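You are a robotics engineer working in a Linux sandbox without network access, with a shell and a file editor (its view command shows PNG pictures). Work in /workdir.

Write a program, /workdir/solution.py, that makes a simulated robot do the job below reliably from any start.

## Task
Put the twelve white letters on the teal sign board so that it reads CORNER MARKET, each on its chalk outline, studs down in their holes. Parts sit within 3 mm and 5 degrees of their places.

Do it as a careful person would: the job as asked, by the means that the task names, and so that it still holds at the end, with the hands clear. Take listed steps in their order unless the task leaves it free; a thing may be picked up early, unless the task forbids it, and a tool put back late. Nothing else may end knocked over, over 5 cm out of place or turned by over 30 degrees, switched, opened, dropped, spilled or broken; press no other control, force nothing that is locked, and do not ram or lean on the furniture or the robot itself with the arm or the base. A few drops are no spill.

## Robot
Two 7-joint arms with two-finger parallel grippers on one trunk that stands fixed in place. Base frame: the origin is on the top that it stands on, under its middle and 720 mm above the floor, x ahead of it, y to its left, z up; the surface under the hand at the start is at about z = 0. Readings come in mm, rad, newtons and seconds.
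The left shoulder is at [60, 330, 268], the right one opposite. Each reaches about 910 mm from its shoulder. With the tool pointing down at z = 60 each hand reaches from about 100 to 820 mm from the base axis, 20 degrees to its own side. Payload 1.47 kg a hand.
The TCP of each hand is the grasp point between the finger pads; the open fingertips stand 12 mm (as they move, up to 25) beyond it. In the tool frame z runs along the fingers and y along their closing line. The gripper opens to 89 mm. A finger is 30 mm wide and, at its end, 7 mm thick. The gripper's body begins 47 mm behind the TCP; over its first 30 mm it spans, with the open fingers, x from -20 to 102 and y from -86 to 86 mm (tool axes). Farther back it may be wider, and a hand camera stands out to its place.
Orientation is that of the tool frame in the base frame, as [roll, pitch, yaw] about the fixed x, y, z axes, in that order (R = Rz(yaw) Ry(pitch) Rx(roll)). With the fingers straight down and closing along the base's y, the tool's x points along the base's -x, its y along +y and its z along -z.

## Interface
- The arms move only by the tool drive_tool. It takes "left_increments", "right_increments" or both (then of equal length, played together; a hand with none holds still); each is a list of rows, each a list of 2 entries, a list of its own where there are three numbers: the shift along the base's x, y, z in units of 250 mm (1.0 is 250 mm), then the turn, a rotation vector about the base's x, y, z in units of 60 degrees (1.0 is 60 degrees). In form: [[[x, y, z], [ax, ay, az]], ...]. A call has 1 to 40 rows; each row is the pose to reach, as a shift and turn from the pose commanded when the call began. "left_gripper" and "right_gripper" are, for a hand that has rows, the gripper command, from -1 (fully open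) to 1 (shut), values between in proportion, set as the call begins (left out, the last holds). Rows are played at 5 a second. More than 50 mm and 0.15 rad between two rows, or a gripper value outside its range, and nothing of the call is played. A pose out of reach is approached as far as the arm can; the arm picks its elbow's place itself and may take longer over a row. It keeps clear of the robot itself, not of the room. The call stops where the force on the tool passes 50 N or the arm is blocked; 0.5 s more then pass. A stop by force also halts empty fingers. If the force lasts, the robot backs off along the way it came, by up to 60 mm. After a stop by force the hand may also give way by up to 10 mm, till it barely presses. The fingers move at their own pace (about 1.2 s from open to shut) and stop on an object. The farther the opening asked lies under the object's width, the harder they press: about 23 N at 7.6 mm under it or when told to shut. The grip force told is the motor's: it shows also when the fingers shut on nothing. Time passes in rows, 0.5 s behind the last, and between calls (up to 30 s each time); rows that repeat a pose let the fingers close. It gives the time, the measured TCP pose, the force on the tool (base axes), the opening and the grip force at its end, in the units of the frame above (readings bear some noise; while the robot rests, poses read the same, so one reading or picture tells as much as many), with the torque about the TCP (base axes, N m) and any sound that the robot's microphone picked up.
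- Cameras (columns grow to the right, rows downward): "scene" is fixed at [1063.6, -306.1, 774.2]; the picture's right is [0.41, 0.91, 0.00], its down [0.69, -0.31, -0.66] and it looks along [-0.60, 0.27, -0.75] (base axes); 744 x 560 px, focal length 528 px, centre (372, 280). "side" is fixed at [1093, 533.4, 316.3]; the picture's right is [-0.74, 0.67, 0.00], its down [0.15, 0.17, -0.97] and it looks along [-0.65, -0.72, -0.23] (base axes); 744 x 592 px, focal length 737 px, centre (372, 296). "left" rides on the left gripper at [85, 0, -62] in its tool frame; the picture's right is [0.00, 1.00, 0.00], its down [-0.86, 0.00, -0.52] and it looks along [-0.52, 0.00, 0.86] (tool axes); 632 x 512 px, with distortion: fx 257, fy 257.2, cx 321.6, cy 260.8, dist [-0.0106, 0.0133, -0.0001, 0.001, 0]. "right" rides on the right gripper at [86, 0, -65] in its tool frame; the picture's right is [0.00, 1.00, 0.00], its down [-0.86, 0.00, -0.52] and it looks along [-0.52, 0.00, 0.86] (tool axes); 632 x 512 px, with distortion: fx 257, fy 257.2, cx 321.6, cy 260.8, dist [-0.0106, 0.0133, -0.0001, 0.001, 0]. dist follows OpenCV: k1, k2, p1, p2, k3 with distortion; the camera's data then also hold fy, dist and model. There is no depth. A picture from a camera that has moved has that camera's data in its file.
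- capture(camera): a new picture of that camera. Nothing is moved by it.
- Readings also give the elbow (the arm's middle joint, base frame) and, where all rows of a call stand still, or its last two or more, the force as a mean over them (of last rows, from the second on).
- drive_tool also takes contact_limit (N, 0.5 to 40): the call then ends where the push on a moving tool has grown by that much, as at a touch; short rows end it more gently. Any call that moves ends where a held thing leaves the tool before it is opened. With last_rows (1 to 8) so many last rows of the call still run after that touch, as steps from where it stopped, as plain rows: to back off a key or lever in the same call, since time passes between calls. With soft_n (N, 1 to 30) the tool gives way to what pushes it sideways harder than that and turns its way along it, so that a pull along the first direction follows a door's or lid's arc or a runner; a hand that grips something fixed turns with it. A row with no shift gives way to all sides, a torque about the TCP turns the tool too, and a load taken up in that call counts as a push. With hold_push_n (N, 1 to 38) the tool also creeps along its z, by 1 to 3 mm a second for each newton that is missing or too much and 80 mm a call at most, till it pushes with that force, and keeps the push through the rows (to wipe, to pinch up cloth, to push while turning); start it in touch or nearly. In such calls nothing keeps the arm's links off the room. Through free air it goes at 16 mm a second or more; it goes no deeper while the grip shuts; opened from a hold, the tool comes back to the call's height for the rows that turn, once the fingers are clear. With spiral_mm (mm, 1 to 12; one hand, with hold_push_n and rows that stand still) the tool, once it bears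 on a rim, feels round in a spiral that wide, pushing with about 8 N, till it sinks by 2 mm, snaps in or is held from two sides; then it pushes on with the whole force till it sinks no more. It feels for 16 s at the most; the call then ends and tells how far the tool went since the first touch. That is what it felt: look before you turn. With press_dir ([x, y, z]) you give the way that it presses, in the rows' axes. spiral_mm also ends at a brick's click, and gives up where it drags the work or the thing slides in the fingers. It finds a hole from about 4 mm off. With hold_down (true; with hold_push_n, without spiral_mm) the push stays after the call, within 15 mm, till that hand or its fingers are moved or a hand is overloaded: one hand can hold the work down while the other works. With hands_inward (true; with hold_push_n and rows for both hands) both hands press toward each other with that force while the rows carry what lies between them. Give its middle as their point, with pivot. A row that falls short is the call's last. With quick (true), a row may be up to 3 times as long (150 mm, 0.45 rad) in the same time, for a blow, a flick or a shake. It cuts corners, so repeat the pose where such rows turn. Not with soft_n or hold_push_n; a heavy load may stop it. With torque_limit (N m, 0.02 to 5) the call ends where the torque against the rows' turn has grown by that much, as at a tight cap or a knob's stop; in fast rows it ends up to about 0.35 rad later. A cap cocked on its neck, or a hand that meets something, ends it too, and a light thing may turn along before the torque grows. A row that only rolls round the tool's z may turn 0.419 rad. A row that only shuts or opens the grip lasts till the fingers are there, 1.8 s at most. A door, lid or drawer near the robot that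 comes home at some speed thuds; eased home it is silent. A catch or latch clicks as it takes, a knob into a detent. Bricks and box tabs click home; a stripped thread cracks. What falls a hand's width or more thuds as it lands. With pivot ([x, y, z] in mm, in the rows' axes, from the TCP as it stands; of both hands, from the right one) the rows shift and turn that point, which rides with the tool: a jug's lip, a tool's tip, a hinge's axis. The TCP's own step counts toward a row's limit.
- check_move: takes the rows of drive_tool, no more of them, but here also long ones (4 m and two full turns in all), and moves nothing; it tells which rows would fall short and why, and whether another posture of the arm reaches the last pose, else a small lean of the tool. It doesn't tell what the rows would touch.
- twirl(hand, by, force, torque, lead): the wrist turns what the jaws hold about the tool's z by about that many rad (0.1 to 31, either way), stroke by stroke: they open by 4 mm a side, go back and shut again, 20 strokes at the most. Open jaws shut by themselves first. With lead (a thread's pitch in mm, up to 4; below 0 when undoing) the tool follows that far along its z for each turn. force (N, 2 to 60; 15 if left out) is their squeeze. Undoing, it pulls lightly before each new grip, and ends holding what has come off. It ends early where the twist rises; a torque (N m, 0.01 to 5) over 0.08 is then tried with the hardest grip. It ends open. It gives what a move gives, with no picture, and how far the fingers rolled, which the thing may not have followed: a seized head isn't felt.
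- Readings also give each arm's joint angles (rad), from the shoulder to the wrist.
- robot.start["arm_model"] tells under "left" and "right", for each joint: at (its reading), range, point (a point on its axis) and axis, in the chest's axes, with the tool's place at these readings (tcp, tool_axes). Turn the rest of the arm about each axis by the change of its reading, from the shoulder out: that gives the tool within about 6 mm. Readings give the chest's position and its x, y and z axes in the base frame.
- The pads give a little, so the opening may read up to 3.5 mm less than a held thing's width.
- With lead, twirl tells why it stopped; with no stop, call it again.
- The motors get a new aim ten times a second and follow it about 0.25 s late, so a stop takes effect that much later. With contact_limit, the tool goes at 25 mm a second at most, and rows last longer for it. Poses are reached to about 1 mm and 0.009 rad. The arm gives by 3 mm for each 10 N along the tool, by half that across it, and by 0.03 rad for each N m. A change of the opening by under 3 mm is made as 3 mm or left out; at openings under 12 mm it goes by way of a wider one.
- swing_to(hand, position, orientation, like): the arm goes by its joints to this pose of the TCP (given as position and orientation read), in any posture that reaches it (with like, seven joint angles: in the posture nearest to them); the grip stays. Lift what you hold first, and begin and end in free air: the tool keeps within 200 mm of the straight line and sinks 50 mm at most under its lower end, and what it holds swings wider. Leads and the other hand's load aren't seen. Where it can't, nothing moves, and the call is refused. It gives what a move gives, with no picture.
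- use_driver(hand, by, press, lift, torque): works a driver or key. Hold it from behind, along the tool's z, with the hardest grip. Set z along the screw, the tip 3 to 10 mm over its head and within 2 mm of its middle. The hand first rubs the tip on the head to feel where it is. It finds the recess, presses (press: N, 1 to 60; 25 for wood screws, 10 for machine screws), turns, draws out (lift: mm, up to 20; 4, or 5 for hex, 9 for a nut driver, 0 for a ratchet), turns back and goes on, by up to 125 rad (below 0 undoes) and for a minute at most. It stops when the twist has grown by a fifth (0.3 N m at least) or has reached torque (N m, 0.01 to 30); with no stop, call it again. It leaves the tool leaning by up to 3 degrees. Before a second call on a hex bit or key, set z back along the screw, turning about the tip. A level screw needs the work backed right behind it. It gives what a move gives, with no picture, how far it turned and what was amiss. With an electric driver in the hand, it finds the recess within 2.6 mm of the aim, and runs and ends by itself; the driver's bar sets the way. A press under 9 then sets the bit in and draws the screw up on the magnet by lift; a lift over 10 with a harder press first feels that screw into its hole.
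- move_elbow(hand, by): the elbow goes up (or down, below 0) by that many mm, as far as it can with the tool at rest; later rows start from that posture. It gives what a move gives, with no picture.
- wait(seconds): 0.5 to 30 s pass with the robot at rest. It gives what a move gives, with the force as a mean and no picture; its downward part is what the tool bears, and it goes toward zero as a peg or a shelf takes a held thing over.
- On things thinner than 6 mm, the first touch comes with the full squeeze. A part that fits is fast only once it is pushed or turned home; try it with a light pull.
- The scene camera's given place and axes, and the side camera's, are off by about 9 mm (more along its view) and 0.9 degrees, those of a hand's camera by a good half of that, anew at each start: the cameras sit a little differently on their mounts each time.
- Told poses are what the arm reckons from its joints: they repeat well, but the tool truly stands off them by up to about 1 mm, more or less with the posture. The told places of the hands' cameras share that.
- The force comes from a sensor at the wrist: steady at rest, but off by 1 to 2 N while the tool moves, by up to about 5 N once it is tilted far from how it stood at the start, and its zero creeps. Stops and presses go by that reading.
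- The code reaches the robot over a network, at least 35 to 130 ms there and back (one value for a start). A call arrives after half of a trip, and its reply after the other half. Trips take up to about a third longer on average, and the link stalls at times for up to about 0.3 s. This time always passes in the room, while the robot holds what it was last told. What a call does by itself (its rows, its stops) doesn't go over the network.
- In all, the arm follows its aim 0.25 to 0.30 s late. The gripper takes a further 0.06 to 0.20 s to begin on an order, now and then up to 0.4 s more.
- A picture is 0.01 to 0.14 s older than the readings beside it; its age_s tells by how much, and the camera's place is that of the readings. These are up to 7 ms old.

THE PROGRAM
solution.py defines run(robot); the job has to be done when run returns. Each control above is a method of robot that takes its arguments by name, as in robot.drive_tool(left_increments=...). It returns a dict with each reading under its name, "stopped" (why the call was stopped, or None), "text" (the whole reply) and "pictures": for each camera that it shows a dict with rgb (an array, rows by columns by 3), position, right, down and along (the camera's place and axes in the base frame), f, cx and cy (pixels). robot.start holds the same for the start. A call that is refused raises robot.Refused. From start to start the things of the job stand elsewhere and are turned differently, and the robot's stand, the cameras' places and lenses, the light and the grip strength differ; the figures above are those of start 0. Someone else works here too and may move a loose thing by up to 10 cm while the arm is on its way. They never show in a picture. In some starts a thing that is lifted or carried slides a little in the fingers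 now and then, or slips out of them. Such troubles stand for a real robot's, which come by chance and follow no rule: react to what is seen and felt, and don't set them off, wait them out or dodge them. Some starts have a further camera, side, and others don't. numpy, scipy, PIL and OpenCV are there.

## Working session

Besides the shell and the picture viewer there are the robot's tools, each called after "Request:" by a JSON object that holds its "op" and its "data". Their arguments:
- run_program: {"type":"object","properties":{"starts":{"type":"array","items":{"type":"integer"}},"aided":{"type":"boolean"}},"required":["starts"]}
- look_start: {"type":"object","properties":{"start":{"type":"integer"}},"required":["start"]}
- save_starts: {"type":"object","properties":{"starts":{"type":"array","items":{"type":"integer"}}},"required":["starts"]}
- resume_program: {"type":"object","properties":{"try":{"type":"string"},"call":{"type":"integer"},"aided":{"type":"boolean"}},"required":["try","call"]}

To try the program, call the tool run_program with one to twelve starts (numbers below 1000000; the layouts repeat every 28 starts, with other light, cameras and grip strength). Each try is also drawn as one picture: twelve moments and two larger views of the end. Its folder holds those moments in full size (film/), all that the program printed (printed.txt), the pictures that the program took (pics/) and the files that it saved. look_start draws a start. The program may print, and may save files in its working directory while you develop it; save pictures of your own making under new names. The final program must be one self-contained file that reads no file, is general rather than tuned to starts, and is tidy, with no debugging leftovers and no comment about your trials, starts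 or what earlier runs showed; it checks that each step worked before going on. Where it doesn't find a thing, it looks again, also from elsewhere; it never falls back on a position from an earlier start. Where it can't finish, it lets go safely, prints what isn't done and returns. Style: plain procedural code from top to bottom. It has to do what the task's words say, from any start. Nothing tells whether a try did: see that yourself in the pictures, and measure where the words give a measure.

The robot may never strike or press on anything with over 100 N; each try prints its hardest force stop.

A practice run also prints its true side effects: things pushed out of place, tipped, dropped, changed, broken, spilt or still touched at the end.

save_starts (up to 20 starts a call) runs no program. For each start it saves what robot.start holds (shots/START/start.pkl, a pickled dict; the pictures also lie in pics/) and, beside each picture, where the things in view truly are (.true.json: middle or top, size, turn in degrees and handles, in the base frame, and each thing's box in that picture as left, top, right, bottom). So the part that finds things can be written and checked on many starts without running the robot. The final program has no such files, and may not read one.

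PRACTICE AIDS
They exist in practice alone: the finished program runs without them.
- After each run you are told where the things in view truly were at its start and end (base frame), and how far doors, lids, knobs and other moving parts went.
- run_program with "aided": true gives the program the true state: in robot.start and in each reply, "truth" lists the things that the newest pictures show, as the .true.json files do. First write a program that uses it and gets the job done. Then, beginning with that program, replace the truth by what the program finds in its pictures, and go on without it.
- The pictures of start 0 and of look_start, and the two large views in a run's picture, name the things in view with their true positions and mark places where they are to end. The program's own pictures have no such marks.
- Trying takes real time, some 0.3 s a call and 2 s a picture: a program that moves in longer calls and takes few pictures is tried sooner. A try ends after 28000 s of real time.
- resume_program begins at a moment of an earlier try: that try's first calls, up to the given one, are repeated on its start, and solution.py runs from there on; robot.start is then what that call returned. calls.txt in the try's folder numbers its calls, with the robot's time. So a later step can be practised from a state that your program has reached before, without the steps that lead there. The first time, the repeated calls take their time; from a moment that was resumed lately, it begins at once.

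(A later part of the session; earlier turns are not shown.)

```bash
cd /workdir && cat > /tmp/r2.py <<'EOF'
import glob,pickle,cv2,numpy as np
ev=pickle.load(open('/tmp/ev.pkl','rb'))
A=[];B=[]
for r,i,j,seg in ev:
    P=[p for p in sorted(glob.glob(r+'/pics/*.png')) if '/000_' not in p]
    assert len(P)==len(seg),(r,len(P),len(seg))
    held=seg[i-1][0]=='dddd'
    idx=[i-1,i,i+1] if held else [i,i+1,i+2]
    row=[]
    for k in idx:
        im=cv2.imread(P[k])[60:460,116:516]; im=cv2.resize(im,(250,250),interpolation=cv2.INTER_AREA)
        cv2.putText(im,'%s #%d %s'%(r[-4:],k,seg[k][0]),(3,14),0,.45,(0,0,255),1); row.append(im)
    (A if held else B).append(np.hstack(row))
for n,S in (('a',A),('b',B)):
    print(n,len(S))
    if len(S)%2: S.append(np.zeros_like(S[0]))
    cv2.imwrite(f'view/rec_{n}.png',np.vstack([np.hstack([S[k],np.full((250,12,3),255,np.uint8),S[k+1]]) for k in range(0,len(S),2)]))
EOF
python3 /tmp/r2.py
```

```text
a 11
b 11
```

View /workdir/view/rec_a.png

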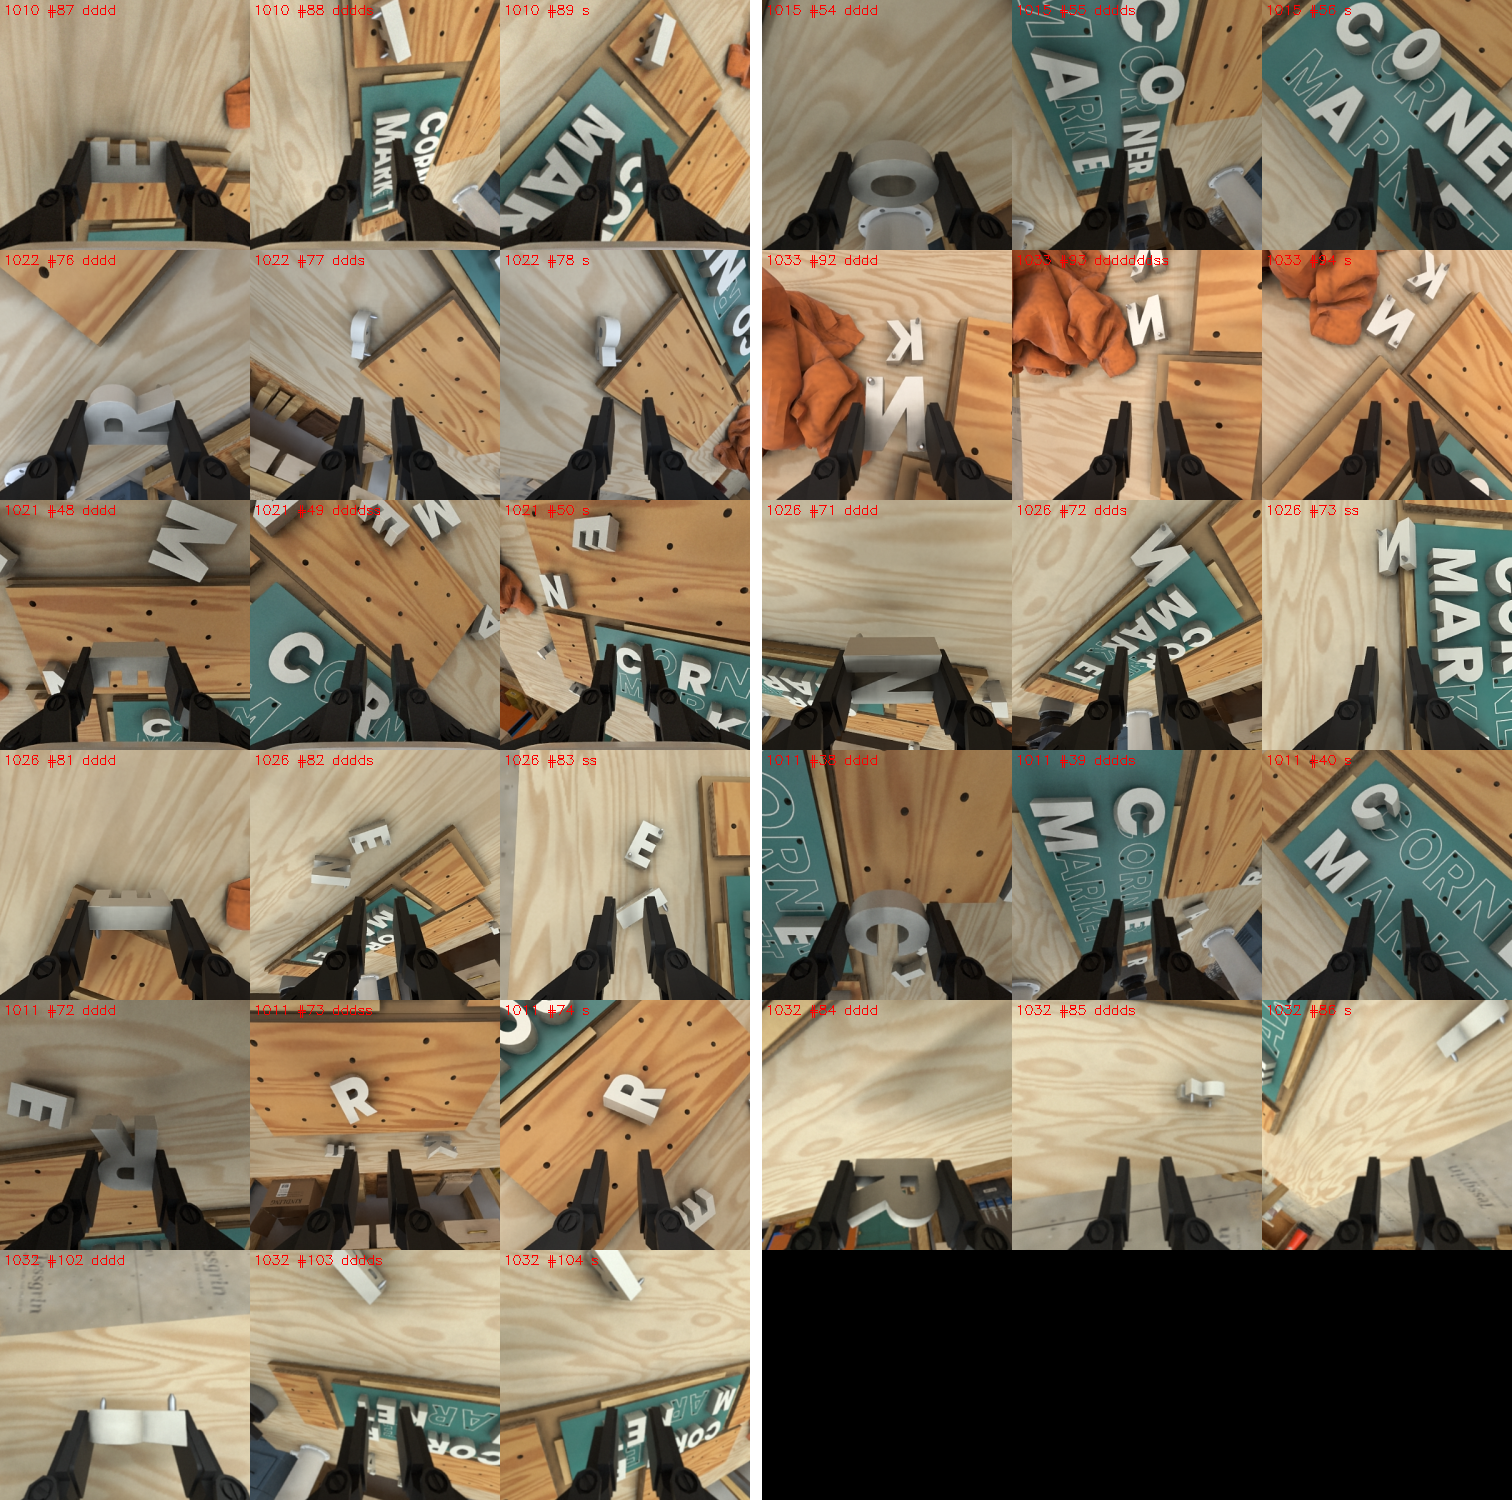

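View /workdir/view/rec_b.png

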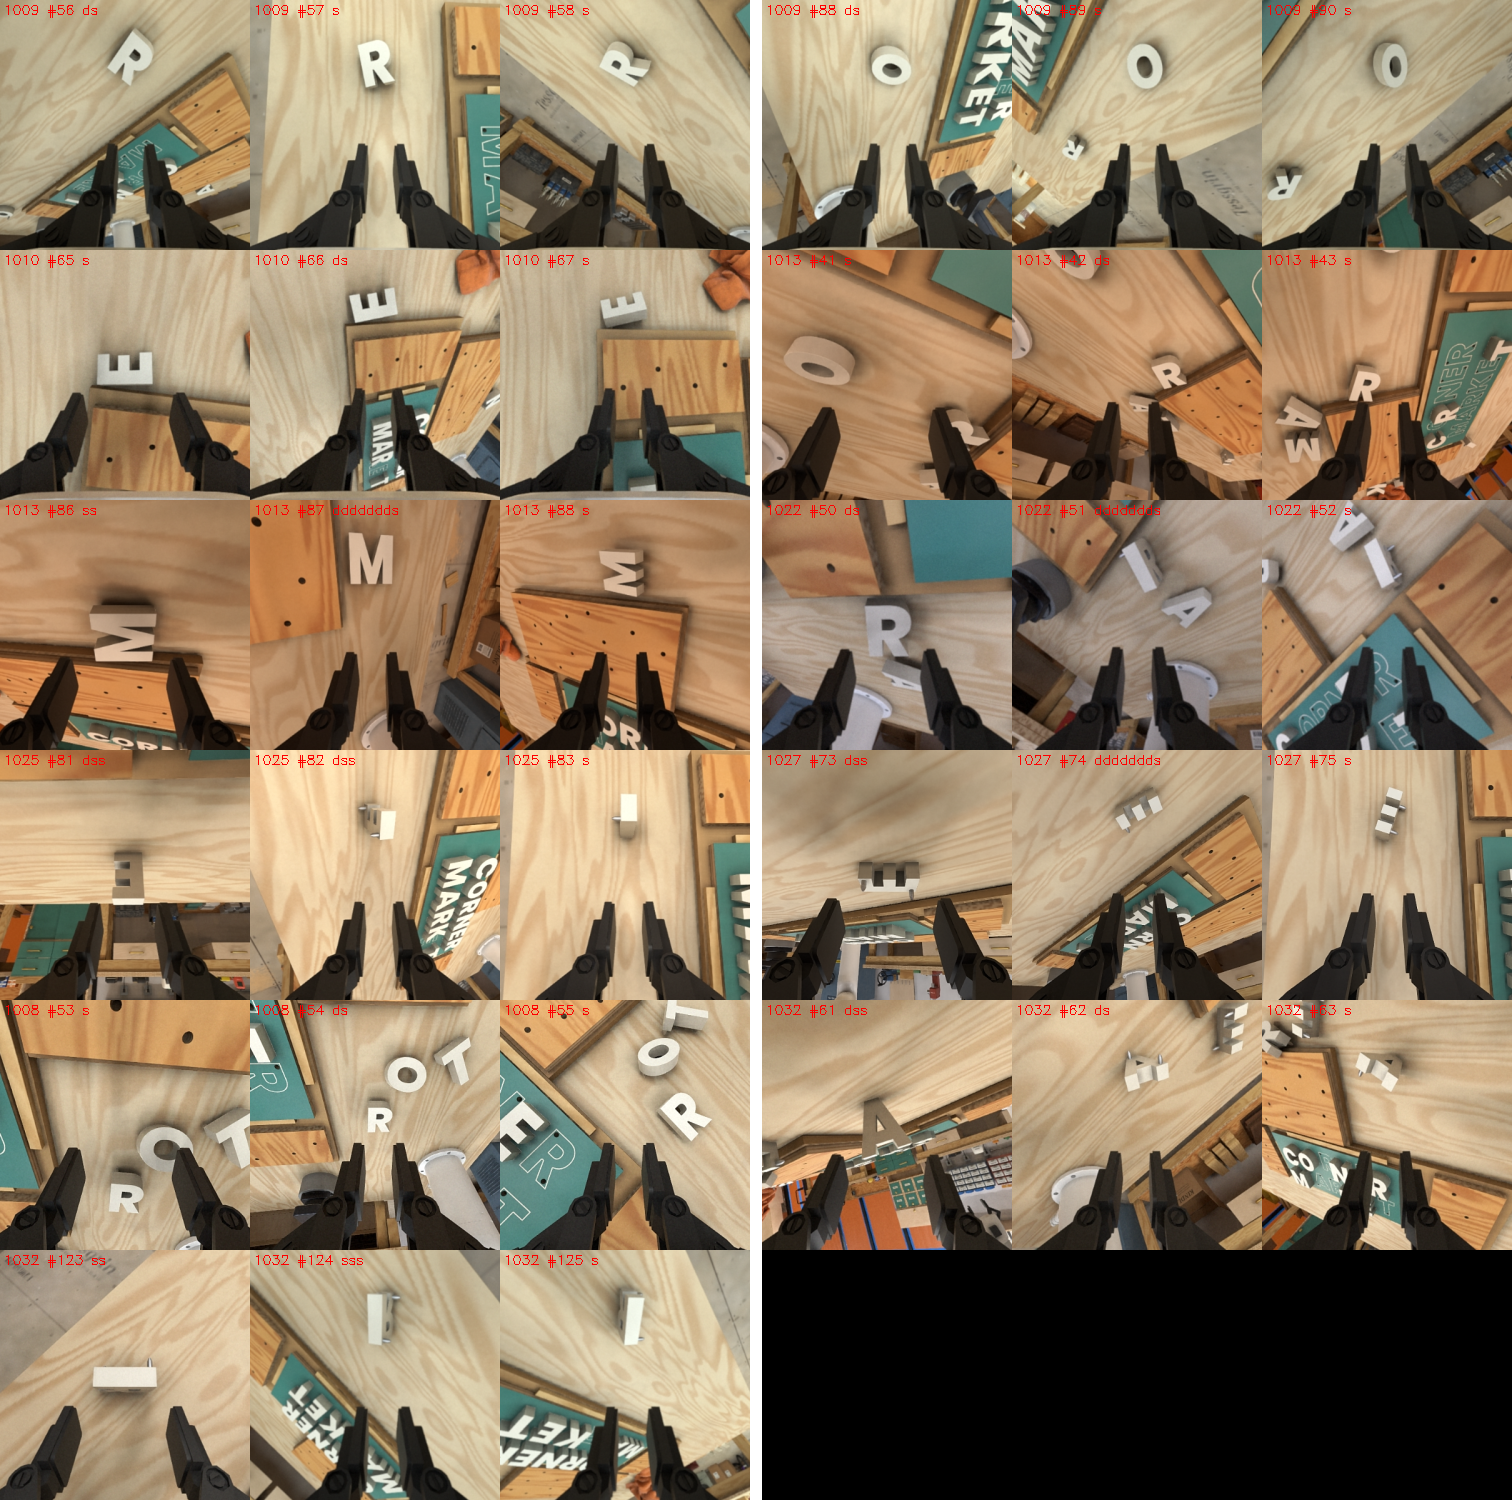

